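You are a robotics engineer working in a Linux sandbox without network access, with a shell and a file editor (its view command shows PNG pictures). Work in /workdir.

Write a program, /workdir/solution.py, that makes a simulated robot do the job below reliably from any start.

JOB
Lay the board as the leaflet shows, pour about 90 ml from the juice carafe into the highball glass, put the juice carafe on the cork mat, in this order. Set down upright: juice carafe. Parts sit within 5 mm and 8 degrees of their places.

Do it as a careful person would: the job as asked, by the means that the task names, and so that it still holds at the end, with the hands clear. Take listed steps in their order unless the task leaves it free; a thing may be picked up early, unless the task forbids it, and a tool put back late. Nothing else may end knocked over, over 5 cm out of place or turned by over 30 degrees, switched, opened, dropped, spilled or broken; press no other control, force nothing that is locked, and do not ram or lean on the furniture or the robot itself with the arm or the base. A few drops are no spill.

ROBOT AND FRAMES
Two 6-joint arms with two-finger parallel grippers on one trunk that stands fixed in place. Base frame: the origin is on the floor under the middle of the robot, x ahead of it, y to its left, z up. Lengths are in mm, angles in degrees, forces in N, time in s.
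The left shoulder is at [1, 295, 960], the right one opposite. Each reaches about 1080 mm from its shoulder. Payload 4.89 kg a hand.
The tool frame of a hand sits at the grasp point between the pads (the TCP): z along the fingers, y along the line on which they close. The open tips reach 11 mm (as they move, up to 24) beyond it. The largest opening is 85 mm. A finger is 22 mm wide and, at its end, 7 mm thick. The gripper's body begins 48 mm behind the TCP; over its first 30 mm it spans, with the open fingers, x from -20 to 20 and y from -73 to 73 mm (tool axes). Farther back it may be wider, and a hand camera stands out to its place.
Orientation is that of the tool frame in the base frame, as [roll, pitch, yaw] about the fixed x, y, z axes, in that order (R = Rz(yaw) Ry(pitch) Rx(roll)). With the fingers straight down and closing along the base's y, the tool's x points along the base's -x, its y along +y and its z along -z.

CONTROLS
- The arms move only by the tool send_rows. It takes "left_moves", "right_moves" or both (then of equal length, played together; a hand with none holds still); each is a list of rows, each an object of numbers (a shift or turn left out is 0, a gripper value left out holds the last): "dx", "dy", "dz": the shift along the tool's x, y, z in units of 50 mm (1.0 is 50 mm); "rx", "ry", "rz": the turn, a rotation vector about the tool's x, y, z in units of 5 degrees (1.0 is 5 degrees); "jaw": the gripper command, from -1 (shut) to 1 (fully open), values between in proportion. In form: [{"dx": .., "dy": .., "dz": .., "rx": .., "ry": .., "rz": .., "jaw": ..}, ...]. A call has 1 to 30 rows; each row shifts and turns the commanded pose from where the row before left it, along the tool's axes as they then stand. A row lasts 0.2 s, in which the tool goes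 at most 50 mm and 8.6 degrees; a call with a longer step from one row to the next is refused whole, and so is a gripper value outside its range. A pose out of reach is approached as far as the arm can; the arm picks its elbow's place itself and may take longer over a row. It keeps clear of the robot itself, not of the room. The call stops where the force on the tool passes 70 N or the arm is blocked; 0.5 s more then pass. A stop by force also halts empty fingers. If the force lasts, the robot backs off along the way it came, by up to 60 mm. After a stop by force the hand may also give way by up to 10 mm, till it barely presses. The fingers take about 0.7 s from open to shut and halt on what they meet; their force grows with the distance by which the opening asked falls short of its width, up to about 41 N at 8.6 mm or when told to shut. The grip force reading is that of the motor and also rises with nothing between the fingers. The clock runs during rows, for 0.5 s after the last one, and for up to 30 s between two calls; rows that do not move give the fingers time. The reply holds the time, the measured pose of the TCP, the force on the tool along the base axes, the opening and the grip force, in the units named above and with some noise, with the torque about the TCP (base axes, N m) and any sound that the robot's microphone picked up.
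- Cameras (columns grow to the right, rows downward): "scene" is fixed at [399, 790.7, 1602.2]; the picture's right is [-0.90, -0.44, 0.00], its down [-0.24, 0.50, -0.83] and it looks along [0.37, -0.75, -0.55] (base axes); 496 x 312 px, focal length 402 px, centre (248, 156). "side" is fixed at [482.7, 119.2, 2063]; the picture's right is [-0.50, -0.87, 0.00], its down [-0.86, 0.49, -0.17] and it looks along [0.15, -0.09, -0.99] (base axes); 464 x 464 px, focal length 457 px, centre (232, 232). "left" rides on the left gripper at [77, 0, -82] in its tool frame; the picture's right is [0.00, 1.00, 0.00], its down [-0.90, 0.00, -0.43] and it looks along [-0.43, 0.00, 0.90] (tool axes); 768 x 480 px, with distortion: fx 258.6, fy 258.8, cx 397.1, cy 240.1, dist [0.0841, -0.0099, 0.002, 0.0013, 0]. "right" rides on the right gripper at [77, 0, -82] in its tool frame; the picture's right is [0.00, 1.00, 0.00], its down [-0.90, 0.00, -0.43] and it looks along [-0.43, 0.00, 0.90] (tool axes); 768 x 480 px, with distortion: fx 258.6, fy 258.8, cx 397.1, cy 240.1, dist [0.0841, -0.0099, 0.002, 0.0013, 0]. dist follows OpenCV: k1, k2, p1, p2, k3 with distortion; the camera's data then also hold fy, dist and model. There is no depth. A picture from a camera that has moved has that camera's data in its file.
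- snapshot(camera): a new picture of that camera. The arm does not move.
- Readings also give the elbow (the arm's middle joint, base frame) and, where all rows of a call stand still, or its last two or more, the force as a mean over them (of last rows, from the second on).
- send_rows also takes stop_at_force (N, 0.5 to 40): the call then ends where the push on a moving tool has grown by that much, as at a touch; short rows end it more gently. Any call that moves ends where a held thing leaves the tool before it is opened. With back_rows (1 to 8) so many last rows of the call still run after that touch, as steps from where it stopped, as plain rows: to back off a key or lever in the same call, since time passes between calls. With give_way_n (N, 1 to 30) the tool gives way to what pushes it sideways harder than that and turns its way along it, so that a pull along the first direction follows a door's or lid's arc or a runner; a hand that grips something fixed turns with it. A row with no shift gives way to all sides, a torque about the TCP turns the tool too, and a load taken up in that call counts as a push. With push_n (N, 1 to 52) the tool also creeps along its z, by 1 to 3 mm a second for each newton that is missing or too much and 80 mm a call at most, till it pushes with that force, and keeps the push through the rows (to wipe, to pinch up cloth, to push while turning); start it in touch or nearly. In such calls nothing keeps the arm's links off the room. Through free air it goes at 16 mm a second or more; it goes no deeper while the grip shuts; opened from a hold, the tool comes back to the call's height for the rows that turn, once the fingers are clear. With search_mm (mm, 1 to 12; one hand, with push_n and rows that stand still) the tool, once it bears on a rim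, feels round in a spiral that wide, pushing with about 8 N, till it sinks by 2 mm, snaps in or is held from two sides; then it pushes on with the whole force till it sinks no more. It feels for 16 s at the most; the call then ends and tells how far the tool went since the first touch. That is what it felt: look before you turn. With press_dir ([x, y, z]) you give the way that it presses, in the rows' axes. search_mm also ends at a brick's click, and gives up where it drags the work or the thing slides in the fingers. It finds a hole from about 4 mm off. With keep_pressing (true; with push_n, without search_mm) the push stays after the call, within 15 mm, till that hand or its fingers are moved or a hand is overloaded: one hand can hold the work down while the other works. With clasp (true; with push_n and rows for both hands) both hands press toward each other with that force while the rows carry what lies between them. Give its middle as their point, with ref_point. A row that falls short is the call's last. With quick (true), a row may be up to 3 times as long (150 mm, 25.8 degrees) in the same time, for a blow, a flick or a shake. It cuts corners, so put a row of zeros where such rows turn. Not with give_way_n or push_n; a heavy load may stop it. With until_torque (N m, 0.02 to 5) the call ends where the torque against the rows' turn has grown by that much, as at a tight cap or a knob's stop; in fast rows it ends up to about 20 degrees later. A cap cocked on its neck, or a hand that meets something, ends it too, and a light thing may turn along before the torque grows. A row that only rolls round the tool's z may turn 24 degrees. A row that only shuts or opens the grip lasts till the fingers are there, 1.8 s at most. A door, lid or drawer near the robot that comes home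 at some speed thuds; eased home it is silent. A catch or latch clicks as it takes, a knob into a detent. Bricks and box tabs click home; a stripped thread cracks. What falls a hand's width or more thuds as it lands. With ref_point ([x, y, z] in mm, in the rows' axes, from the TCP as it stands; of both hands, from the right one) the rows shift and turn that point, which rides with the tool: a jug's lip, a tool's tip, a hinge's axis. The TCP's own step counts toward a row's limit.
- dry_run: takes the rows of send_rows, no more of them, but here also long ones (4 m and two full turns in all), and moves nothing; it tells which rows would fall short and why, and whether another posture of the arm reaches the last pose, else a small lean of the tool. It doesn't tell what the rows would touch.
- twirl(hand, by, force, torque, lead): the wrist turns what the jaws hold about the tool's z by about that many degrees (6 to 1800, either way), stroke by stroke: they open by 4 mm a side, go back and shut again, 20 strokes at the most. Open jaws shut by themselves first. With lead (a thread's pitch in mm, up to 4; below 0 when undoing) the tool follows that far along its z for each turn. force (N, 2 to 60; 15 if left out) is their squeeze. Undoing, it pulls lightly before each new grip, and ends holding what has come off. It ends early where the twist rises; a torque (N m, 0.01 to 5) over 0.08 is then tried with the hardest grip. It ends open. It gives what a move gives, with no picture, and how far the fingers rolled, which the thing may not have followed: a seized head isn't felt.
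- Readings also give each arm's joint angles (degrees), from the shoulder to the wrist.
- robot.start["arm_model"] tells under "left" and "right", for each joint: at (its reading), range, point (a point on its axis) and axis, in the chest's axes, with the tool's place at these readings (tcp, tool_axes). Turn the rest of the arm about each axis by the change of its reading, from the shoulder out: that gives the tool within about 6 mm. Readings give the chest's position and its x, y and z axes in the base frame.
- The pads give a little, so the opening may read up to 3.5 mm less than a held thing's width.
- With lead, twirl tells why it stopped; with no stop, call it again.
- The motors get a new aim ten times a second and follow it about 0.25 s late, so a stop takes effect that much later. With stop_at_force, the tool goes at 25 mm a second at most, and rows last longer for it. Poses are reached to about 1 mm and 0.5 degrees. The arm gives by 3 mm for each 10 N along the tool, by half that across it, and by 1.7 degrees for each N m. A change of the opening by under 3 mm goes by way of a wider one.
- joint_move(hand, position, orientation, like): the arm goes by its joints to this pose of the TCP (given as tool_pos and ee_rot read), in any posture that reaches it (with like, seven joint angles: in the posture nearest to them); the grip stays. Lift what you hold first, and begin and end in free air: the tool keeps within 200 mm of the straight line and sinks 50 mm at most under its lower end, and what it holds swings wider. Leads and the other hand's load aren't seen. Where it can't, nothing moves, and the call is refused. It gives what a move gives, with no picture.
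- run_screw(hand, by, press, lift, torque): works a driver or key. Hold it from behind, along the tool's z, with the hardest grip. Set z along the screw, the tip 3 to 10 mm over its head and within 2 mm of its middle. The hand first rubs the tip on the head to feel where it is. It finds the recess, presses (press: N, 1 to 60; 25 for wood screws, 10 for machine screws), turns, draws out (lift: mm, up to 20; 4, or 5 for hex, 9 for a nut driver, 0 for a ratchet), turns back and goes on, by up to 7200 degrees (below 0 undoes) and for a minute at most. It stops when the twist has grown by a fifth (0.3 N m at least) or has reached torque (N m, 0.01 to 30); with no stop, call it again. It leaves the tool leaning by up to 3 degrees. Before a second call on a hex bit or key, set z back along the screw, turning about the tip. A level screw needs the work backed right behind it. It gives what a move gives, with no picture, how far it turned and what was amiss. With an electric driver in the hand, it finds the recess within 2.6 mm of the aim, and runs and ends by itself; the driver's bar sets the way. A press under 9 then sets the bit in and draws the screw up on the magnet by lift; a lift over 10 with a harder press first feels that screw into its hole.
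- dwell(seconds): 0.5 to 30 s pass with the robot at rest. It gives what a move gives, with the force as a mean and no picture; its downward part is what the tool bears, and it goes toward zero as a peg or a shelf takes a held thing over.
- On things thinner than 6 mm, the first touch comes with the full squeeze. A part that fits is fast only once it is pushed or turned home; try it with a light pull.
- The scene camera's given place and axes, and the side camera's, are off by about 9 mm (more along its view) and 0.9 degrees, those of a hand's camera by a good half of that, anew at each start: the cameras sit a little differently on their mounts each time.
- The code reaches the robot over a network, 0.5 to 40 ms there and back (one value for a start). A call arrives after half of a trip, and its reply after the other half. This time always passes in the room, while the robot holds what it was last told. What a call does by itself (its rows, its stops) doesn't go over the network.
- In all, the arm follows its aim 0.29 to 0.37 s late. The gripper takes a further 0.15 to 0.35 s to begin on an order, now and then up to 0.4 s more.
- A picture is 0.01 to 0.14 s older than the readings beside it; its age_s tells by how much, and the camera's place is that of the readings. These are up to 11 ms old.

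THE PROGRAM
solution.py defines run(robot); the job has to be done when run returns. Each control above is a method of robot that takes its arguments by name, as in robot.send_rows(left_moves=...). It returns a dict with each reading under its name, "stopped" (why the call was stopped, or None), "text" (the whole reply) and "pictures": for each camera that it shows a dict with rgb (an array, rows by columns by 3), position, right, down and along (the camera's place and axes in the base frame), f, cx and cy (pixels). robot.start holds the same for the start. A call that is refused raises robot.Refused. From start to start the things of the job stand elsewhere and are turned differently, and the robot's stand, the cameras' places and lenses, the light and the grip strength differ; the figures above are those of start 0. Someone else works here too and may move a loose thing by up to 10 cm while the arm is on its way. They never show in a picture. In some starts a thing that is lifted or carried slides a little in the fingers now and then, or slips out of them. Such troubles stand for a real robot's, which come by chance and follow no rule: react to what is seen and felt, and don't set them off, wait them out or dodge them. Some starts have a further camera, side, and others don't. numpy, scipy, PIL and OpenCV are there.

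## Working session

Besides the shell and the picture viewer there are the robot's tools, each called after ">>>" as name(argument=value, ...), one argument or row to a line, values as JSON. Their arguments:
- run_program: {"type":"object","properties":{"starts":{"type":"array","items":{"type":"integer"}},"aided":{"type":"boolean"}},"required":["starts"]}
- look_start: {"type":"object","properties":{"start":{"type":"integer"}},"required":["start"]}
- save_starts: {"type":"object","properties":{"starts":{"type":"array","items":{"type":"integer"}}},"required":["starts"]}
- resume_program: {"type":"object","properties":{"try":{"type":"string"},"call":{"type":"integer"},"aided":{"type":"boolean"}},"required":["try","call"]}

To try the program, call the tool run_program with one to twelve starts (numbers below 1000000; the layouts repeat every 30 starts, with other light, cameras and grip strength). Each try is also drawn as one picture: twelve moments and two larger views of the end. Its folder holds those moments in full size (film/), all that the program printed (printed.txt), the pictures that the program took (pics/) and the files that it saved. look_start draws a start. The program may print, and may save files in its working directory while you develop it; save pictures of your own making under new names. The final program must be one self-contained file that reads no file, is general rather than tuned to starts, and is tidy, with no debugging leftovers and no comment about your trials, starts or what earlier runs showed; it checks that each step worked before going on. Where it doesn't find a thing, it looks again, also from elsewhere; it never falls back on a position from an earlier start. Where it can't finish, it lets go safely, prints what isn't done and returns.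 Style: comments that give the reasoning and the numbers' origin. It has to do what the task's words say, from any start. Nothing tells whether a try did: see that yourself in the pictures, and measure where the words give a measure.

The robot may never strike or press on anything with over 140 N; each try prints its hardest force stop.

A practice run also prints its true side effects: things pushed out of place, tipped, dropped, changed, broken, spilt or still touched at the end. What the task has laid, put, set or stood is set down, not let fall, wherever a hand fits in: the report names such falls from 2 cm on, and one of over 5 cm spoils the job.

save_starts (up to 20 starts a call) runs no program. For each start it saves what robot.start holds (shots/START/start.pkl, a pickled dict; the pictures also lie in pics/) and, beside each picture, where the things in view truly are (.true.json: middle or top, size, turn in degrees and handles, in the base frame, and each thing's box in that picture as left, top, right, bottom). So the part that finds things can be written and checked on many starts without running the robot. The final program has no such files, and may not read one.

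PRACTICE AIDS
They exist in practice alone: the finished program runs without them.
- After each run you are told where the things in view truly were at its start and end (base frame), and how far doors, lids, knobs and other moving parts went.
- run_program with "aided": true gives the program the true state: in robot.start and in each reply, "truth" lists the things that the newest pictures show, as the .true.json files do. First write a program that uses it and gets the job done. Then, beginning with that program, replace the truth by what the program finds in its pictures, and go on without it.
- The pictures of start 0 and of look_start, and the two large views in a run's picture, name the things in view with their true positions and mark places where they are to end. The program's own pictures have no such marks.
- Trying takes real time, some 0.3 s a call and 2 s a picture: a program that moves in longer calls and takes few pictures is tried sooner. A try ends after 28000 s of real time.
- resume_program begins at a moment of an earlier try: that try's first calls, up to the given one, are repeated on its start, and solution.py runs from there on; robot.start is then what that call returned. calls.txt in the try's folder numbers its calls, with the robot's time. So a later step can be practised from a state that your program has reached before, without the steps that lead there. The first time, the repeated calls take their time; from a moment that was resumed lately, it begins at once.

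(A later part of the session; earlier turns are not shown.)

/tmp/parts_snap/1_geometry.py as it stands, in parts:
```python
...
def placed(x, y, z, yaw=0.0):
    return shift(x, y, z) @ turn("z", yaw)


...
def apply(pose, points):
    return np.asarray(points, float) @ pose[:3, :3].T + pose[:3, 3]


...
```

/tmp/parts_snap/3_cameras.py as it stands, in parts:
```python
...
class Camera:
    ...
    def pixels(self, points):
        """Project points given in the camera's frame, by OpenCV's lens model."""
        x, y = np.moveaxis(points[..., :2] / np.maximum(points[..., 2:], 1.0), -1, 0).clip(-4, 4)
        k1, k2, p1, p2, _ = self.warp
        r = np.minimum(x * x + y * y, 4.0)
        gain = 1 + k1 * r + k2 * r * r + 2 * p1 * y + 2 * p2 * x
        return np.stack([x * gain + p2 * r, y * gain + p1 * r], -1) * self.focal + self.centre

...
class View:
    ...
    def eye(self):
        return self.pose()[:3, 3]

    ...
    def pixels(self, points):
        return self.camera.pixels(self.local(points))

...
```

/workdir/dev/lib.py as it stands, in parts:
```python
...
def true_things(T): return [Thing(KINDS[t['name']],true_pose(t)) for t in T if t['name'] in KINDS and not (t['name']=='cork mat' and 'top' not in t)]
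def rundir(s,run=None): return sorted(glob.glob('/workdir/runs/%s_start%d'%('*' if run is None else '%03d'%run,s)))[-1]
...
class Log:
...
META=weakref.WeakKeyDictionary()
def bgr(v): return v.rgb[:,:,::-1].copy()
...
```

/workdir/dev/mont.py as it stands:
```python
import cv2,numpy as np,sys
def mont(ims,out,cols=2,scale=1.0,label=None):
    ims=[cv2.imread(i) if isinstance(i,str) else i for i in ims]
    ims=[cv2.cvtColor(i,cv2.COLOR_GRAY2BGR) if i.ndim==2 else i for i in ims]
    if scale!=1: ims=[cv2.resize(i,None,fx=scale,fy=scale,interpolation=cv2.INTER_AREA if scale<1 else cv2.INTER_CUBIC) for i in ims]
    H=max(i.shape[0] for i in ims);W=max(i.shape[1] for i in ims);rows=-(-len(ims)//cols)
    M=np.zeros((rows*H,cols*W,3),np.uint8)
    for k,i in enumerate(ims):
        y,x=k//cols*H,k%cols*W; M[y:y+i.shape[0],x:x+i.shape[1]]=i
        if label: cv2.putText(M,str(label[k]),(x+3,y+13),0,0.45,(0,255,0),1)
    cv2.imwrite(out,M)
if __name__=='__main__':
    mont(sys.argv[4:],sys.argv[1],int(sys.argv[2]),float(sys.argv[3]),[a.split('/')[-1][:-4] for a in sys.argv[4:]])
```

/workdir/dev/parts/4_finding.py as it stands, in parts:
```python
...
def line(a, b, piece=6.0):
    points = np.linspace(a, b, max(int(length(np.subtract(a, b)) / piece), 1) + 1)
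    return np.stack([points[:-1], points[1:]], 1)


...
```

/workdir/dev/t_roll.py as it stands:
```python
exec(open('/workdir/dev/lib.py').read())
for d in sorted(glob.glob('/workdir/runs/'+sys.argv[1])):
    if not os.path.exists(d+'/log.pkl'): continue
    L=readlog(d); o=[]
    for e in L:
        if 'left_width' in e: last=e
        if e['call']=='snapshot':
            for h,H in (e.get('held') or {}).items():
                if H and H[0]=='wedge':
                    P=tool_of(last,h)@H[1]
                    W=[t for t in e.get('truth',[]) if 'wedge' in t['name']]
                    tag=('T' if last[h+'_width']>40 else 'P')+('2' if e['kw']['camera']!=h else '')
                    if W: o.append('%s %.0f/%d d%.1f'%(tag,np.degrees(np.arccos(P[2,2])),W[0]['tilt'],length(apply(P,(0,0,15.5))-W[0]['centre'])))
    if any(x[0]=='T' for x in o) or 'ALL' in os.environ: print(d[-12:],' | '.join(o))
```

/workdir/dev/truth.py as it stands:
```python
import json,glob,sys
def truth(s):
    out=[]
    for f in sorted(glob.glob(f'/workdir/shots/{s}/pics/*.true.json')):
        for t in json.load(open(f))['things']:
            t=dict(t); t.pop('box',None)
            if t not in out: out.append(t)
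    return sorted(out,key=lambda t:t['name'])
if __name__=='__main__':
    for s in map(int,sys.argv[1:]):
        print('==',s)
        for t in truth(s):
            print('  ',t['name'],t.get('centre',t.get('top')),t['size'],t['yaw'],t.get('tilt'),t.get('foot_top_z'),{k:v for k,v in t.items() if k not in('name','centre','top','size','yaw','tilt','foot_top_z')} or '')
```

```bash
cd /workdir && ALL=1 python3 dev/t_roll.py '0[12][1678]*' 2>/dev/null | grep -v "T " | cut -c1-170; cat dev/parts/5_motion.py
```

```text
/011_start30 
/011_start31 
/011_start32 
/011_start33 
/016_start68 P 0/1 d1.7 | P 0/1 d0.7
/016_start69 P 0/0 d1.7 | P 0/1 d1.4 | P 0/0 d2.1 | P 0/0 d1.5 | P 0/1 d1.7 | P 0/1 d2.4
/016_start70 P 0/1 d1.6 | P 0/2 d2.8
/016_start72 
/016_start74 P 0/0 d1.4 | P 0/0 d3.6
/016_start75 P 0/0 d1.9 | P 0/0 d1.7 | P 0/0 d2.2 | P 0/0 d1.2 | P 0/0 d1.5 | P 0/0 d2.1
/016_start77 P 0/0 d1.5 | P 0/1 d4.8
/016_start80 
/016_start82 P 0/0 d2.0 | P 0/0 d1.6 | P 0/4 d2.4 | P 0/4 d1.8 | P 0/4 d1.9 | P 0/3 d3.1 | P 0/3 d2.9 | P 0/3 d2.3
017_start101 P 0/1 d0.7 | P 0/2 d2.7
017_start106 
017_start111 P 0/0 d0.9 | P 0/2 d1.5 | P 0/2 d1.9 | P 0/3 d1.6
/017_start84 
/017_start85 P nan/0 d1.3 | P 0/1 d4.9
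/017_start86 
/017_start88 P 0/4 d2.1 | P 0/2 d2.7
/017_start89 P 0/0 d1.8 | P 0/1 d1.3
/017_start90 P 0/1 d1.5 | P 0/1 d2.5
/017_start95 P 0/0 d0.5 | P 0/0 d3.6 | P 0/0 d3.8 | P 0/2 d0.7 | P 0/0 d2.2
018_start115 P 0/4 d2.7 | P 0/4 d2.9 | P 0/4 d3.0
018_start116 P 0/2 d0.9 | P 0/1 d2.0
018_start120 P 0/1 d1.6 | P 0/0 d0.4
018_start123 P 0/0 d1.3 | P 0/0 d1.0
018_start127 P 0/0 d1.2 | P 0/0 d1.9
018_start133 P 0/0 d0.8 | P 0/0 d1.3
018_start136 P 0/0 d1.7 | P 0/0 d1.5
021_start251 P 0/1 d0.6 | P 0/2 d2.9
021_start253 P 0/0 d1.6 | P 0/0 d1.5
021_start256 P 0/1 d1.2 | P 0/0 d0.8 | P 0/1 d0.8 | P 0/1 d0.9 | P 0/1 d1.0 | P 0/1 d0.8
021_start259 
021_start265 P 0/1 d1.6 | P 0/1 d4.5
021_start266 P 0/0 d0.6 | P 0/0 d1.0


# ---------------------------------------------------------------- moving

QUICK, STEADY, GENTLE = (46.0, 8.0), (26.0, 7.0), (12.0, 3.0)      # mm and degrees to a row
STILL = {"dx": 0.0}


def blend(a, b, parts, upright=False, swing=None):
    """Poses at these parts of the way from a to b, turning about the vertical by swing.

    With upright the tool's lean turns along, so that what it holds is never tipped."""
    (lean_a, yaw_a), (lean_b, yaw_b) = lean_and_yaw(a), lean_and_yaw(b)
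    swing = wrapped(yaw_b - yaw_a) if swing is None else swing
    along = 1j * np.radians(swing) * upright
    poses = []
    for part in parts:
        lean = ((1 - part) * complex(*lean_a) * np.exp(part * along)
                + part * complex(*lean_b) * np.exp((part - 1) * along))
        poses.append(shift(*(1 - part) * a[:3, 3] + part * b[:3, 3])
                     @ leaning((lean.real, lean.imag), yaw_a + part * swing))
    return poses


def steps_between(a, b, pace):
    way = between(a, b)
    return max(length(way[:3, 3]) / pace[0], length(turn_of(way)) / pace[1])


def eased(a, b, pace, upright=False):
    """One pose a row from a to b, starting and ending slowly."""
    steps = steps_between(a, b, pace)
    count = int(np.ceil(steps + min(steps, 2.0)))
    speed = np.minimum(np.minimum(np.arange(count), np.arange(count)[::-1]) + 1, 3)
    return blend(a, b, np.cumsum(speed) / max(speed.sum(), 1), upright)


def other(hand):
    return HANDS[hand == "left"]


class Arms:
    """Moves the hands, and keeps the latest readings and the poses last commanded."""

    def __init__(self, robot):
        self.robot, self.read = robot, robot.start
        self.aim = {hand: self.pose(hand) for hand in HANDS}
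        self.base = {hand: np.add(robot.start["chest position"],
                                  robot.start["arm_model"][hand]["point"][0]) for hand in HANDS}

    def pose(self, hand):
        pose = shift(*self.read[hand + "_tool_pos"])
        pose[:3, :3] = Rotation.from_euler("xyz", self.read[hand + "_ee_rot"], True).as_matrix()
        return pose

    def opening(self, hand):
        return self.read[hand + "_width"]

    def send(self, hand, rows, **options):
        self.read = self.robot.send_rows(**{hand + "_moves": rows}, **options)
        if self.read["stopped"]:
            self.aim[hand] = self.pose(hand)
        return self.read["stopped"]

    def follow(self, hand, poses, **options):
        """Go through the poses, one a row. Returns why the arm stopped early, if it did."""
        rows = []
        for pose in poses:
            # A step that is too long for a row is split.
            count = max(int(np.ceil(steps_between(self.aim[hand], pose, (49.5, 8.5)))), 1)
            for part in blend(self.aim[hand], pose, np.arange(1, count + 1) / count):
                step = between(self.aim[hand], part)
                rows.append(dict(zip(("dx", "dy", "dz", "rx", "ry", "rz"),
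                                     np.r_[step[:3, 3] / 50, turn_of(step) / 5].tolist())))
                self.aim[hand] = part
        for first in range(0, len(rows), 30):
            if self.send(hand, rows[first:first + 30], **options):
                return self.read["stopped"]
        # Rows are relative, so the aim is drawn toward the reading lest small errors add up.
        short = steps_between(self.pose(hand), self.aim[hand], (10.0, 4.0)) > 1
        self.aim[hand] = blend(self.aim[hand], self.pose(hand), [1.0 if short else 0.45])[0]
        return "it fell short" if short else None

    def move(self, hand, stations, pace=QUICK, upright=False):
        """Go straight from one station to the next."""
        legs = [eased(a, b, pace, upright) for a, b in zip([self.aim[hand], *stations], stations)]
        while legs:
            poses = legs.pop(0)
            while legs and len(poses) + len(legs[0]) <= 30:     # a call ends at a station
                poses += legs.pop(0)
            why = self.follow(hand, poses)
            if why:
                raise Failed(f"the {hand} arm stopped on its way: {why}")

    def feel(self, hand, pose, force=3.0, step=1.5):
        """Go slowly toward a pose until something is touched. Returns whether it was."""
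        count = int(np.ceil(steps_between(self.aim[hand], pose, (step, 1.0))))
        poses = blend(self.aim[hand], pose, np.arange(1, count + 1) / count)
        return bool(self.follow(hand, poses, stop_at_force=force))

    def rest(self, hand, rows=2):
        self.send(hand, [STILL] * rows)

    def jaws(self, hand, opening):
        if abs(self.opening(hand) - opening) > 1:
            self.send(hand, [{"jaw": float(2 * opening / WIDE_OPEN - 1)}])
        return self.opening(hand)


class Room:
    """What stands where, and how the arms get past it."""

    def __init__(self, arms):
        self.arms, self.things = arms, []
        self.held = dict.fromkeys(HANDS)
        self.bare = None        # points of the counter, and the room on bare marble round each
        self.joint_low = {hand: JOINT_LOW.copy() for hand in HANDS}

    def mind_edge(self, normal, distance):
        """The shoulders hang lower than the counter, so they may not swing within 8 mm of its edge."""
        radius, inward = SHOULDER_CORNER
        for hand, base in self.arms.base.items():
            gap = distance - base @ normal - 8.0
            if 0 < gap < radius:
                outward = np.arctan2(np.sign(base[1]) * normal[1], normal[0]) - np.arccos(gap / radius)
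                self.joint_low[hand][0] = -np.degrees(outward) - inward

    def all(self, kind):
        return [thing for thing in self.things if thing.kind == kind]

    def the(self, kind):
        if not self.all(kind):
            raise Failed(f"the {kind} was not found")
        return self.all(kind)[0]

    def besides(self, thing):
        """The other things that stand about."""
        return [each for each in self.things if each is not thing and each.in_hand is None]

    def balls(self, hand, poses, opening, load=None):
        on_tool = hand_balls(round(opening))
        if load:
            points = apply(load.in_hand, SURFACE[load.kind])
            on_tool = np.vstack([on_tool, np.c_[points, np.zeros(len(points))]])
        return np.concatenate([carried(poses, on_tool), solve_arm(self.arms.base[hand], poses)[1]], 1)

    def crowding(self, hand, poses, opening, load=None, near=(), things=None):
        """How tight each pose is: 0 in the open, infinite out of reach or in contact.

        The fingers and the load may touch the things named in near, and the counter."""
        poses = np.reshape(poses, (-1, 4, 4))
        joints = solve_arm(self.arms.base[hand], poses)[0]
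        slack = np.minimum(joints - self.joint_low[hand], JOINT_HIGH - joints)
        cost = np.where(slack.min(1) > 0, 0.5 * (np.maximum(1 - slack / 18, 0) ** 2).sum(1), np.inf)
        reached = np.flatnonzero(slack.min(1) > 0)
        balls = self.balls(hand, poses[reached], opening, load)
        centres, radii = balls[..., :3], balls[..., 3]
        bulky = radii > 0

        def penalty(gaps, wished):
            tight = np.maximum(1 - gaps / wished, 0).max(1, initial=0)
            return np.where(gaps.min(1, initial=np.inf) > 1.5, 2 * tight ** 2, np.inf)

        cost[reached] += penalty(np.where(bulky, centres[..., 2] - radii - COUNTER, np.inf), 14.0)
        for thing in self.things if things is None else things:
            if thing.in_hand is None:
                surface = thing.surface()
                close = np.all((centres > surface.min(0) - 85) & (centres < surface.max(0) + 85), -1)
                close &= bulky | (thing not in near)
                gaps = np.full(close.shape, np.inf)
                gaps[close] = thing.distance(centres[close]) - radii[close]
                cost[reached] += penalty(gaps, 10.0 if thing in near else 12.0 + radii / 4)
        return cost

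    def gap_between_arms(self, hand, poses, opening=WIDE_OPEN, other_pose=None, other_opening=WIDE_OPEN):
        other_pose = self.arms.aim[other(hand)] if other_pose is None else other_pose
        theirs = self.balls(other(hand), other_pose[None], other_opening)[0]
        theirs = theirs[theirs[:, 3] > 0]
        ours = self.balls(hand, np.reshape(poses, (-1, 4, 4)), opening)
        ours = ours[:, ours[0, :, 3] > 0, None]
        return (length(ours[..., :3] - theirs[:, :3]) - ours[..., 3] - theirs[:, 3]).min((1, 2))

    def route(self, hand, start, goal, opening, load=None, things=None, alone=False):
        """Stations of the shortest way that keeps its distance, or None.

        A way may rise, draw back toward the shoulder, step aside, or turn the long way round.
        A load stays level, and an open vessel rather goes round things than over them."""
        upright, vessel = bool(load), bool(load) and load.kind in ROUND
        swing = wrapped(lean_and_yaw(goal)[1] - lean_and_yaw(start)[1])
        across = np.cross(UP, goal[:3, 3] - start[:3, 3]) / max(apart(start, goal), 1.0)

        def drawn_up(pose, rise, back):
            inward = (self.arms.base[hand] - pose[:3, 3])[:2]
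            top = pose[2, 3] if rise is None else max(start[2, 3], goal[2, 3]) + rise
            return shift(*back * inward / length(inward), top - pose[2, 3]) @ pose

        def detour(rise, back, aside, extra_turn):
            climb = 0.0 if rise is None else 0.05 + rise / (150.0 if vessel else 500.0)
            return climb + back / 600.0 + abs(aside) / 500.0 + 0.2 * extra_turn

        best, least = None, np.inf
        for way in sorted(product((None, 0, 40, 85, 120, 160), (0, 50, 110), (0, -70, 70, -150, 150), (0, 1)),
                          key=lambda way: detour(*way)):
            if detour(*way) >= least:
                break
            rise, back, aside, extra_turn = way
            stations = [start, drawn_up(start, rise, back), drawn_up(goal, rise, back), goal]
            if aside or extra_turn:
                long_way = swing - 360 * extra_turn * np.sign(swing)
                middle = blend(*stations[1:3], [0.5], upright, long_way)[0]
                stations.insert(2, shift(*aside * across) @ middle)
            if not in_range(solve_arm(self.arms.base[hand], np.array(stations[1:]))[0]).all():
                continue
            poses = np.array([pose for a, b in zip(stations, stations[1:])
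                              for pose in eased(a, b, (20.0, 9.0), upright)[1:]] + [goal])
            joints = solve_arm(self.arms.base[hand], poses)[0]
            if in_range(joints).all() and (alone or self.gap_between_arms(hand, poses).min() > 20):
                cost = detour(*way) + self.crowding(hand, poses, opening, load, (), things).sum()
                if cost < least:
                    best, least = stations[1:], cost
        return best

    def go(self, hand, goal):
        arms, load = self.arms, self.held[hand]
        if self.crowding(hand, arms.aim[hand], arms.opening(hand), load)[0] == np.inf:
            arms.feel(hand, raised(arms.aim[hand], 50), 8.0, 4.0)       # out of a tight spot first
        stations = self.route(hand, arms.aim[hand], goal, arms.opening(hand), load)
        if stations is None:
            raise Failed(f"the {hand} arm finds no free way")
        arms.move(hand, stations, STEADY if load else QUICK, upright=bool(load))

    def park(self, hand):
        """Take the hand back before its own shoulder, high over the counter's edge."""
        base = self.arms.base[hand]
        goal = shift(base[0] + 300, base[1] * 1.1, COUNTER + 330) @ DOWN
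        if steps_between(self.arms.aim[hand], goal, QUICK) > 0.5:
            self.go(hand, goal)
```

```bash
cd /workdir && python3 dev/t_gauge.py '021*' 2>&1 | cut -c1-200; cat dev/t_level.py; cat dev/ed.py
```

```text
242 91.5/91.5 91.5/92.0 91.2/92.2 49.5/49.5 49.5/49.5 49.0/49.0 pick 90.8 end 50.0 surv [0,92,89]
244 91.5/92.8 91.5/92.5 91.8/92.8 50.0/50.0 49.5/50.5 50.0/51.0 pick 91.5 end 50.0 surv [92,90,91,91,92]
246 91.0/92.0 90.8/91.8 91.2/92.0 48.8/49.5 49.2/48.5 49.5/49.5 pick 89.5 end 48.0 surv [92,81,91,90]
251 91.8/91.5 91.5/91.5 91.8/92.8 48.2/48.5 48.5/49.2 48.2/48.8 pick 89.5 end 47.5 surv [69,91,91,90]
253 91.5/92.0 91.2/91.8 91.2/91.8 48.2/48.8 48.0/47.5 47.8/47.8 pick 90.0 end 47.2 surv [91,92,90,90,91]
256 91.5/91.5 91.0/91.8 91.2/92.5 50.0/51.5 49.2/49.8 49.8/51.2 pick 91.5 end 50.2 surv [90,92,91]
263 91.8/91.8 92.0/92.0 91.8/92.0 50.8/50.8 51.2/51.5 51.0/51.5 pick 91.0 end 50.5 surv [93,91,90,91,91]
264 92.2/91.2 92.2/92.0 92.5/92.0 48.8/48.8 49.8/48.8 49.8/49.2 pick 90.5 end 48.8 surv [94,92,88]
265 91.5/93.0 91.0/91.8 91.2/91.8 47.0/47.8 47.2/47.8 46.8/48.2 pick 90.5 end 47.0 surv [92,0,94,91,87]
266 91.5/92.2 91.8/92.8 91.2/92.5 49.8/50.0 49.5/50.5 49.5/51.0 pick 91.5 end 49.5 surv [90,89,90,90]
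267 92.5/91.5 91.5/91.8 91.8/92.2 50.5/50.8 50.8/50.8 50.5/50.8 pick 90.8 end 50.5 surv [92,89,90,91]
exec(open('/workdir/dev/lib.py').read())
ims=[]
for s in map(int,sys.argv[1:]):
    G=Log(rundir(s)); npour=[META[v]['n'] for v in G.views if 'gauge' in META[v]['where']]
    g=[t for t in true_things(META[G.views[-1]]['truth']) if t.kind=='glass'][0].pose
    for part in ([v for v in G.views if npour[0]-50<META[v]['n']<npour[0]],[v for v in G.views if META[v]['n']>npour[-1]]):
        c=g[:3,3]+50*UP
        V=[v for v in part if v.at(v.free,apply(g,SURFACE['glass'])).mean()>.9]
        v=min(V,key=lambda v:length(v.eye()-c)**2/length((v.eye()-c)[:2]))
        F=placed(*g[:3,3],np.angle((v.eye()-c)@(1,1j,0),True)); a=np.linspace(-75,75,160); z=np.arange(130,0,-.25)
        for side in (0,):
            W=apply(F@turn('z',side),np.stack(np.broadcast_arrays(27.3*cos(a),27.3*sin(a),z[:,None]),-1))
            im=np.uint8(np.clip(v.at(np.float32(bgr(v)),W)/np.exp(v.camera.white[::-1])*330,0,255)).copy()
            for h in range(10,130,10): cv2.line(im,(0,(130-h)*4),(8,(130-h)*4),(0,255,0)); cv2.putText(im,str(h),(10,(130-h)*4+4),0,.35,(0,255,0))
            ims.append(im)
cv2.imwrite('/workdir/v/show.png',np.hstack(ims))
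def edit(p,*pairs):
    import glob; p=glob.glob('/workdir/dev/parts/'+p+'*.py')[0]; s=open(p).read()
    for a,b in pairs:
        if isinstance(a,tuple):
            assert s.count(a[0])==1,(p,a[0],s.count(a[0]))
            i=s.index(a[0]); j=s.index(a[1],i) if a[1] else len(s); s=s[:i]+b+s[j:]
        else:
            assert s.count(a)==1,(p,a,s.count(a)); s=s.replace(a,b)
    open(p,'w').write(s)
```

```bash
cd /workdir && cat > dev/t_side.py <<'E'
exec(open('/workdir/dev/lib.py').read())
ims=[]
for s in map(int,sys.argv[1:]):
    G=Log(rundir(s)); v=G.views[-1]
    g=[t for t in true_things(META[v]['truth']) if t.kind=='glass'][0].pose
    F=placed(*g[:3,3],np.angle((v.eye()-g[:3,3])@(1,1j,0),True))
    K=3; im=cv2.resize(bgr(v),None,fx=K,fy=K,interpolation=cv2.INTER_CUBIC)
    for h in range(0,141,10):
        p=((v.pixels(apply(F,(27.3,0,h)))+.5)*K).astype(int); cv2.line(im,p,p+(8,0),(0,255,0)); cv2.putText(im,str(h),p+(10,4),0,.35,(0,255,0))
    c=((v.pixels(apply(F,(0,0,85)))+.5)*K).astype(int); im=np.pad(im,((400,400),(400,400),(0,0)))
    ims.append(im[c[1]+400-290:c[1]+400+270,c[0]+400-150:c[0]+400+150])
cv2.imwrite('/workdir/v/show.png',np.hstack(ims))
E
python3 dev/t_side.py 242 246 264 253 256
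```

```text
(no output)
```

View /workdir/v/show.png

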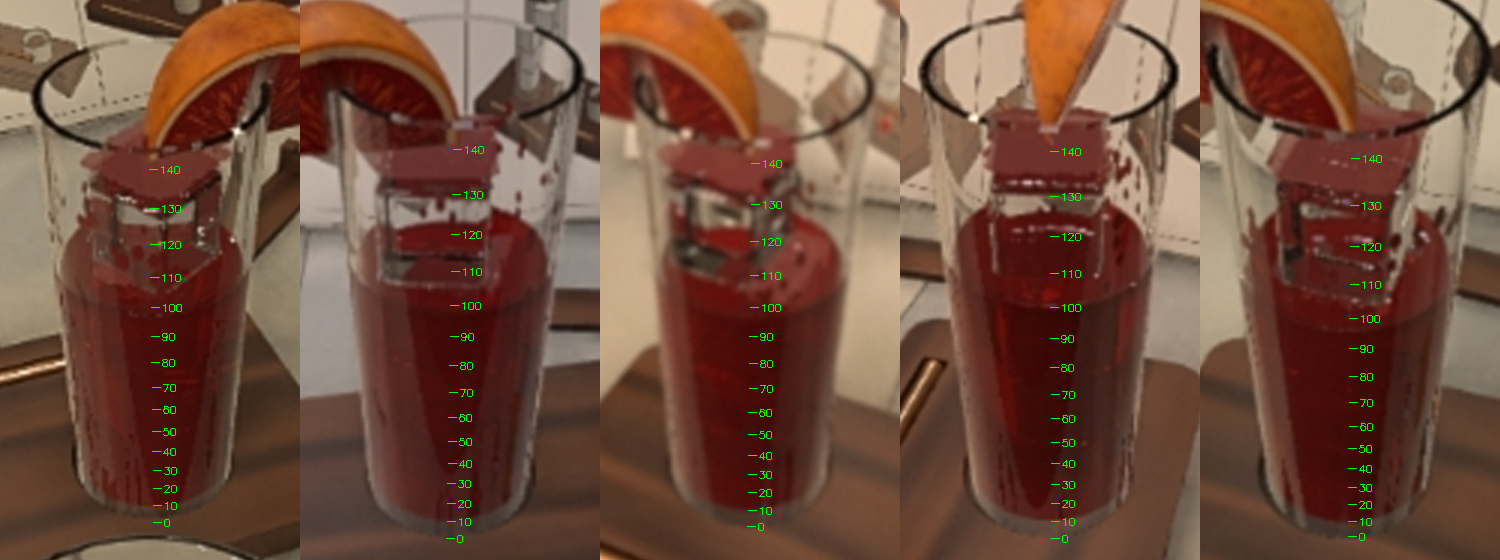

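```bash
cd /workdir && cp -r dev/parts dev/parts_ctx6 && grep -n "is_lying\|grips_of\|symmetries\|WEDGE_LYING\|lying" dev/parts/*.py dev/t_plan.py dev/lib.py | cut -c1-170; sed -n 1,75p dev/parts/1_geometry.py; cat dev/t_plan.py; sed -n '70,200p' dev/lib.py
```

```text
dev/parts/1_geometry.py:42:WEDGE_LYING = 69.0               # its roll when it lies on a cut face
dev/parts/2_things.py:40:                        for b in np.linspace(WEDGE_LYING, 180 - WEDGE_LYING, 4)])],
dev/parts/4_finding.py:307:        lying = turn("x", -WEDGE_LYING) @ shift(z=-20)
dev/parts/4_finding.py:309:                + [shift(z=20 * cos(WEDGE_LYING)) @ placed(x, y, z, yaw) @ lying for yaw in range(0, 360, 30)]
dev/parts/6_eyes.py:133:        # From afar and from one side, a lying wedge has the outline of a standing one.
dev/parts/7_planning.py:16:    "lying wedge": Hold(54.4, 66, 50.5, 65, 2.0, 1.5, 55, (0, -12, 12)),
dev/parts/7_planning.py:18:    "lying straw": Hold(7.6, 24, 3, 16, 0, 3.2, 40, (0, -8, 8)),
dev/parts/7_planning.py:27:def is_lying(kind, pose):
dev/parts/7_planning.py:42:def grips_of(kind, lying=False):
dev/parts/7_planning.py:43:    hold = HOLDS["lying " * lying + kind]
dev/parts/7_planning.py:45:        frames = [(shift(x), abs(x) / 100) for x in (0, -14, 14, -28, 28) + (-52, 52, -76, 76) * lying]
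dev/parts/7_planning.py:46:    elif lying:                 # by its two tips, or up to 20 degrees askew: farther round it slips
dev/parts/7_planning.py:47:        frames = [(turn("x", WEDGE_LYING) @ turn("z", askew) @ placed(askew / 16, y, hold.height, yaw), cost)
dev/parts/7_planning.py:63:def symmetries(kind, lying=False):
dev/parts/7_planning.py:67:                for roll in ((0,) if lying else range(-36, 37, 6))]
dev/parts/7_planning.py:71:    step = 360 if lying else {"carafe": 360, "wedge": 180}.get(kind, 15)
dev/parts/7_planning.py:113:        lying = bool(is_lying(thing.kind, pose))
dev/parts/7_planning.py:114:        ways = list(product(grips_of(thing.kind, lying), symmetries(thing.kind, lying)))
dev/parts/8_job.py:76:        if thing.kind == "wedge" and thing.in_hand is None and is_lying("wedge", thing.pose):
dev/parts/8_job.py:166:            proper = turn("x", -WEDGE_LYING * (hold is HOLDS["lying wedge"]))
dev/parts/8_job.py:226:        """The destination that holds a lying wedge up for the other hand to take by its peel."""
dev/parts/8_job.py:243:        return [Grip(grip.hold, symmetry @ grip.pose, grip.cost + cost) for grip in grips_of("wedge")
dev/parts/8_job.py:244:                for cost, _ in cheapest(onto(hand, grip), 1) for symmetry, _ in symmetries("wedge")]
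dev/parts/8_job.py:252:        gaps = self.room.gap_between_arms(hand, tools, opening, giver, HOLDS["lying wedge"].after)
dev/parts/8_job.py:433:            if load and self.taken[hand].hold is HOLDS["lying wedge"]:
dev/t_plan.py:18:        out.append('%s%s:%s%.1f'%(thing.kind[:3],'*'*int(is_lying(thing.kind,thing.pose)),plan.hand[0].upper(),plan.cost)); job.last=thing
dev/t_plan.py:29:            out.append('%s%s:FAIL(%d,%d by %s %d)'%(kind,'*'*int(is_lying(kind,t.pose)),*t.pose[:2,3],n.kind,n.distance(t.surface()).min()))
"""Lay the serving board as the leaflet shows, pour 90 ml of juice, put the carafe on the mat.

The leaflet's steps: the highball glass into the larger recess, four ice cubes into the glass,
the orange wedge onto the rim (pointing at the board's nearer end), the almond ramekin into the
smaller recess, the straw into the groove.

The hand cameras are calibrated on the veins of the marble, and every thing is found by fitting
its known shape to their pictures. Each grip is chosen among many for reach and clearance, the
thing and its place are looked at again just before they are touched, and each step is checked.
Lengths are in mm, angles in degrees, forces in N; a pose is a 4 x 4 matrix in the base frame.
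"""
from collections import Counter, namedtuple
from contextlib import suppress
from copy import copy
from functools import cached_property, lru_cache
from itertools import combinations, product

import cv2
import numpy as np
from scipy.optimize import least_squares
from scipy.spatial import ConvexHull
from scipy.spatial.transform import Rotation

HANDS = ("left", "right")
UP = np.array([0.0, 0.0, 1.0])
CUBES, POUR_ML = 4, 90.0

# The furniture and the things, as measured in calibrated close-ups and by touch.
COUNTER = 945.0                  # height of the counter's top
WORK_RADIUS = 580.0              # the counter is searched this far around the board
BOARD = (240.0, 130.0, 22.0)
SEAT = 15.0                      # floors of the recesses and the groove, over the counter
GLASS_SEAT, GLASS_SEAT_R = (-50.0, 16.0), 31.4      # in the board's frame
RAMEKIN_SEAT, RAMEKIN_SEAT_R = (62.0, 16.0), 27.8
GROOVE, GROOVE_SIZE = (0.0, -46.0), (187.0, 12.0)
MAT = (100.0, 100.0, 5.0)
PAN, PAN_FLOOR = (150.0, 150.0, 26.0), 4.0
REST = (120.0, 28.0, 21.0)
STRAW_LENGTH, STRAW_R, STRAW_ON_REST = 180.0, 4.0, 20.0
CUBE = 28.0
WEDGE = (58.0, 23.0, 31.0)       # along its straight edge, across the peel, edge to peel
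WEDGE_LYING = 69.0               # its roll when it lies on a cut face
NOTCH = 17.5                     # how deep a rim goes into the wedge
SPOUT = 36.0                     # the carafe's lip, from its axis
CARAFE_BORE = 25.8               # its inner radius
LEAFLET, LEAFLET_LEAN = (420.0, 306.0), 30.0
ROUND = {                        # outer radius and height of what is round
    "glass": (29.5, 145.0), "carafe": (29.0, 145.0), "ramekin": (26.0, 34.0),
    "cup": (27.0, 40.0), "tumbler": (44.5, 115.0),
}


class Failed(Exception):
    """A step did not work; the message says what was seen or felt."""


class Lost(Exception):
    """Something is not to be found on the counter, from any side."""


# ---------------------------------------------------------------- poses

def shift(x=0.0, y=0.0, z=0.0):
    pose = np.eye(4)
    pose[:3, 3] = x, y, z
    return pose


def spin(vector):
    """The turn about a rotation vector."""
    pose = np.eye(4)
    pose[:3, :3] = cv2.Rodrigues(np.radians(np.asarray(vector, float)))[0]
    return pose


import os; os.environ['OPENBLAS_NUM_THREADS']='1'
exec(open('/workdir/dev/lib.py').read()); exec(open('/workdir/dev/fake.py').read())
def one(arg):
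    s,seed=arg if isinstance(arg,tuple) else (arg,0)
    things,s0=synthetic(s) if s>=1000 else (layout(s),s%30)
    job=Job(FakeRobot(s0)); room=job.room; room.things=things; out=[f'{arg}:']; t0=time.time(); A=job.eyes.area
    E=ConvexHull(A[:,:2]).equations; room.bare=A,-(A[:,:2]@E[:,:2].T+E[:,2]).max(1)
    if seed:
        rng=np.random.default_rng(seed*100+s)
        for t in room.things:
            if t.kind not in HOLDS or t.kind=='cup': continue
            for _ in range(30):
                d=rng.uniform(30,100)*ring(1,0,36)[rng.integers(36)]; x,y,_z=t.pose[:3,3]+d; yaw=yaw_of(t.pose)+rng.uniform(-40,40); z=ground(np.array([x,y,0]),room.things)
                P=placed(x,y,z+4*(t.kind=='straw'),yaw)@turn('x',-69*(t.kind=='wedge' and rng.random()<.6))
                S=apply(P,SURFACE[t.kind]); me=Thing(t.kind,P)
                if z<950 and (np.array([x,y])@E[:,:2].T+E[:,2]).max()<-45 and all(o.distance(S).min()>(6 if o.kind!='pan' or z==945 else 2) and me.distance(o.surface()).min()>6 and apart(o.pose,P)>45*(o.kind!='pan') for o in room.besides(t)): t.pose=P; break
    def pick(thing,plan):
        out.append('%s%s:%s%.1f'%(thing.kind[:3],'*'*int(is_lying(thing.kind,thing.pose)),plan.hand[0].upper(),plan.cost)); job.last=thing
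        if thing.kind=='carafe': out.append('tilt%d az%d'%(length(lean_and_yaw(plan.grip.pose)[0]),lean_and_yaw(plan.grip.pose)[1]))
    def set_aside(hand,spot): job.last.pose=spot; job.last=None; out[-1]+='>(%d,%d)'%tuple(spot[:2,3])
    job.pick,job.set_aside=pick,set_aside; job.eyes.search=lambda *a:None
    for step in ('glass','ice','ice','ice','ice','wedge','ramekin','straw','juice'):
        kind=STEPS[step][0]; job.last=None
        try:
            for _ in range(4):
                if not job.last: job.advance(step)
        except Failed as e:
            job.last=max(room.all(kind),key=lambda t:length(t.pose[:2,3])); t=job.last; n=min(room.besides(t),key=lambda o:o.distance(t.surface()).min())
            out.append('%s%s:FAIL(%d,%d by %s %d)'%(kind,'*'*int(is_lying(kind,t.pose)),*t.pose[:2,3],n.kind,n.distance(t.surface()).min()))
        if job.last is None: out.append('LOOP'); break
        if kind=='cube': room.things.remove(job.last)
        else: job.last.pose=job.places(kind)[1][0]
    if seed or s>=1000 or 'BRIEF' in os.environ: out=out[:1]+[o for o in out[1:] if '(' in o or o=='LOOP' or (':' in o and float(o.split(':')[1][1:])>2.5)]
    return ' '.join(out)+' t%.0f'%(time.time()-t0)
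R=pmap(one,eval(sys.argv[1]) if len(sys.argv)>1 else SURV)
print('\n'.join(r for r in R if ('FAIL' in r or 'LOOP' in r if 'FAILS' in os.environ else len(r.split())>2)),'\nof',len(R),'failed',sum('FAIL' in r or 'LOOP' in r for r in R))
def overlay(v,kind,poses,size=240,mm=110):
    c=apply(poses[0],SURFACE[kind].mean(0)); px=v.pixels(c); k=size/mm*length(v.eye()-c)/258*(v.local(c)[2]/length(v.eye()-c))
    im=cv2.warpAffine(np.uint8(np.clip(bgr(v)/np.exp(v.camera.white[::-1])*190,0,255)),np.array([[k,0,size/2-k*px[0]],[0,k,size/2-k*px[1]]]),(size,size),flags=cv2.INTER_CUBIC)
    for P,col in zip(poses,((0,200,0),(255,0,0),(0,0,255))):
        for f,pts,_ in marks_of(kind,apply(np.linalg.inv(P),v.eye())):
            if f=='edge':
                for q in (v.pixels(apply(P,pts.mean(1)))-px)*k+size/2: cv2.circle(im,tuple(q.round().astype(int).tolist()),1,col,-1)
    return im
def nearest(views,kind,pose,n=2):
    S=apply(pose,SURFACE[kind]); return sorted([v for v in views if v.at(v.free,S).mean()>.6],key=lambda v:length(v.eye()-S.mean(0)))[:n]
def layout(s): return [Thing(k,p.copy()) for k,p in pickle.load(open('/workdir/dev/layouts.pkl','rb'))[s%30]]
def planview(things,size=330):
    im=np.full((size*750//1150,size,3),255,np.uint8); k=size/1150
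    for t in things:
        for part in PARTS[t.kind]:
            P=apply(t.pose,part); q=np.int32(np.c_[(600-P[:,1])*k,(1150-P[:,0])*k]*8)
            cv2.polylines(im,[cv2.convexHull(q)],True,{'wedge':(0,120,255),'cube':(255,0,0),'straw':(0,0,200),'carafe':(200,0,200),'glass':(0,160,0)}.get(t.kind,(70,70,70)),1,cv2.LINE_AA,3)
    return im
def checks(G):
    """(view, role, believed thing, true pose, others) for each confirming picture of a log"""
    lastheld=None; seenkeys=[]
    for v in G.views:
        M=META[v]; W=M['where']; B=M['belief']; H=(M['held'] or {}).get(M['name']); P=M['tool']
        if H: lastheld=H[0]
        loose=[t for t in B if t.in_hand is None]; ahead=apply(P,(0,0,75)); out=[]
        near=lambda T:min(T,key=lambda t:length(apply(t.pose,(0,0,HOLDS[t.kind].height if t.kind in HOLDS else 0))-ahead)) if T else None
        if W[-2]=='pick': out.append(('pick',near([t for t in loose if t.kind in HOLDS])))
        if W[-2] in('put','set_aside'): out.append(('after',near([t for t in loose if t.kind==('glass' if lastheld=='cube' and W[-2]=='put' else lastheld)])))
        if H and W[-3]=='carry_over' and W[-4] in('put','pour'): out.append(('base-'+H[0],near([t for t in loose if t.kind==({'cube':'glass','wedge':'glass','carafe':'mat'}.get(H[0],'board') if W[-4]=='put' else 'board')])))
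        for role,t in out:
            T=[q for q in true_things(M['truth']) if t and q.kind==t.kind]
            if not T or any(r==role and steps_between(P,Q,(10,5))<1 and k==len(B) for r,Q,k in seenkeys): continue
            seenkeys.append((role,P,len(B)))
            tp=min(T,key=lambda q:apart(q.pose,t.pose)).pose
            if t.kind=='wedge' and tp[2,2]<.9:
                c=apply(tp,(0,0,15.5)); alt=shift(*c)@turn('z',180)@shift(*-c)@tp
                if G.flip: tp=alt
            yield v,role,t,tp,[o for o in loose if o is not t]

def synthetic(seed):
    """a layout mixed from the known ones; returns things and the start whose robot stand it uses"""
    rng=np.random.default_rng(seed); A=pickle.load(open('/workdir/dev/layouts.pkl','rb'))
    def frame(s): m=[p for k,p in A[s] if k=='mat'][0]; return placed(*m[:2,3],0,45*(s==16))
    s0=int(rng.integers(30)); F=frame(s0)
    def dense(t):
        if t.kind in BLOCKS: return np.vstack([apply(t.pose@f,np.array(list(product(np.linspace(-.5,.5,2+int(sz[0]//8)),np.linspace(-.5,.5,2+int(sz[1]//8)),(0,.3,1))))*sz) for sz,f in BLOCKS[t.kind][:1 if t.kind=='leaflet' else 9]])
        return t.surface()
    while True:
        T=[Thing(k,p.copy()) for k,p in A[s0] if k in('mat','tumbler')]
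        for grp in (('leaflet',),('board',),('straw','rest'),('cup','wedge'),('pan',),('carafe',),('glass',),('ramekin',))+(('cube',),)*4:
            for _ in range(60):
                s=int(rng.integers(30)); N=[Thing(k,F@np.linalg.inv(frame(s))@p) for k,p in A[s] if k in grp]
                if grp==('cube',): N=[N[rng.integers(4)]]
                c=N[0].pose[:3,3]*[1,1,0]; k=grp[0]
                J=shift(*c+np.r_[rng.uniform(-1,1,2)*(8 if k=='leaflet' else 22),0])@turn('z',rng.uniform(-1,1)*{'leaflet':2,'board':18,'straw':12}.get(k,180)+180*(k=='board' and rng.random()<.3))@shift(*-c)
                for t in N: t.pose=J@t.pose
                if k=='cube':
                    pan=[t for t in T if t.kind=='pan'][0]; N[0].pose[2,3]=945+4*(np.abs(pan.local(N[0].pose[:3,3])[:2]).max()<75)
                if all(o.distance(dense(t)).min()>1.5 and t.distance(dense(o)).min()>1.5 and (apart(o.pose,t.pose)>28 or o.kind=='pan' and k=='cube') and not (o.kind in('pan','tumbler') and k!='cube' and apart(o.pose,t.pose)<72) for t in N for o in T): T+=N; break
            else: break
        else: return T,s0
```

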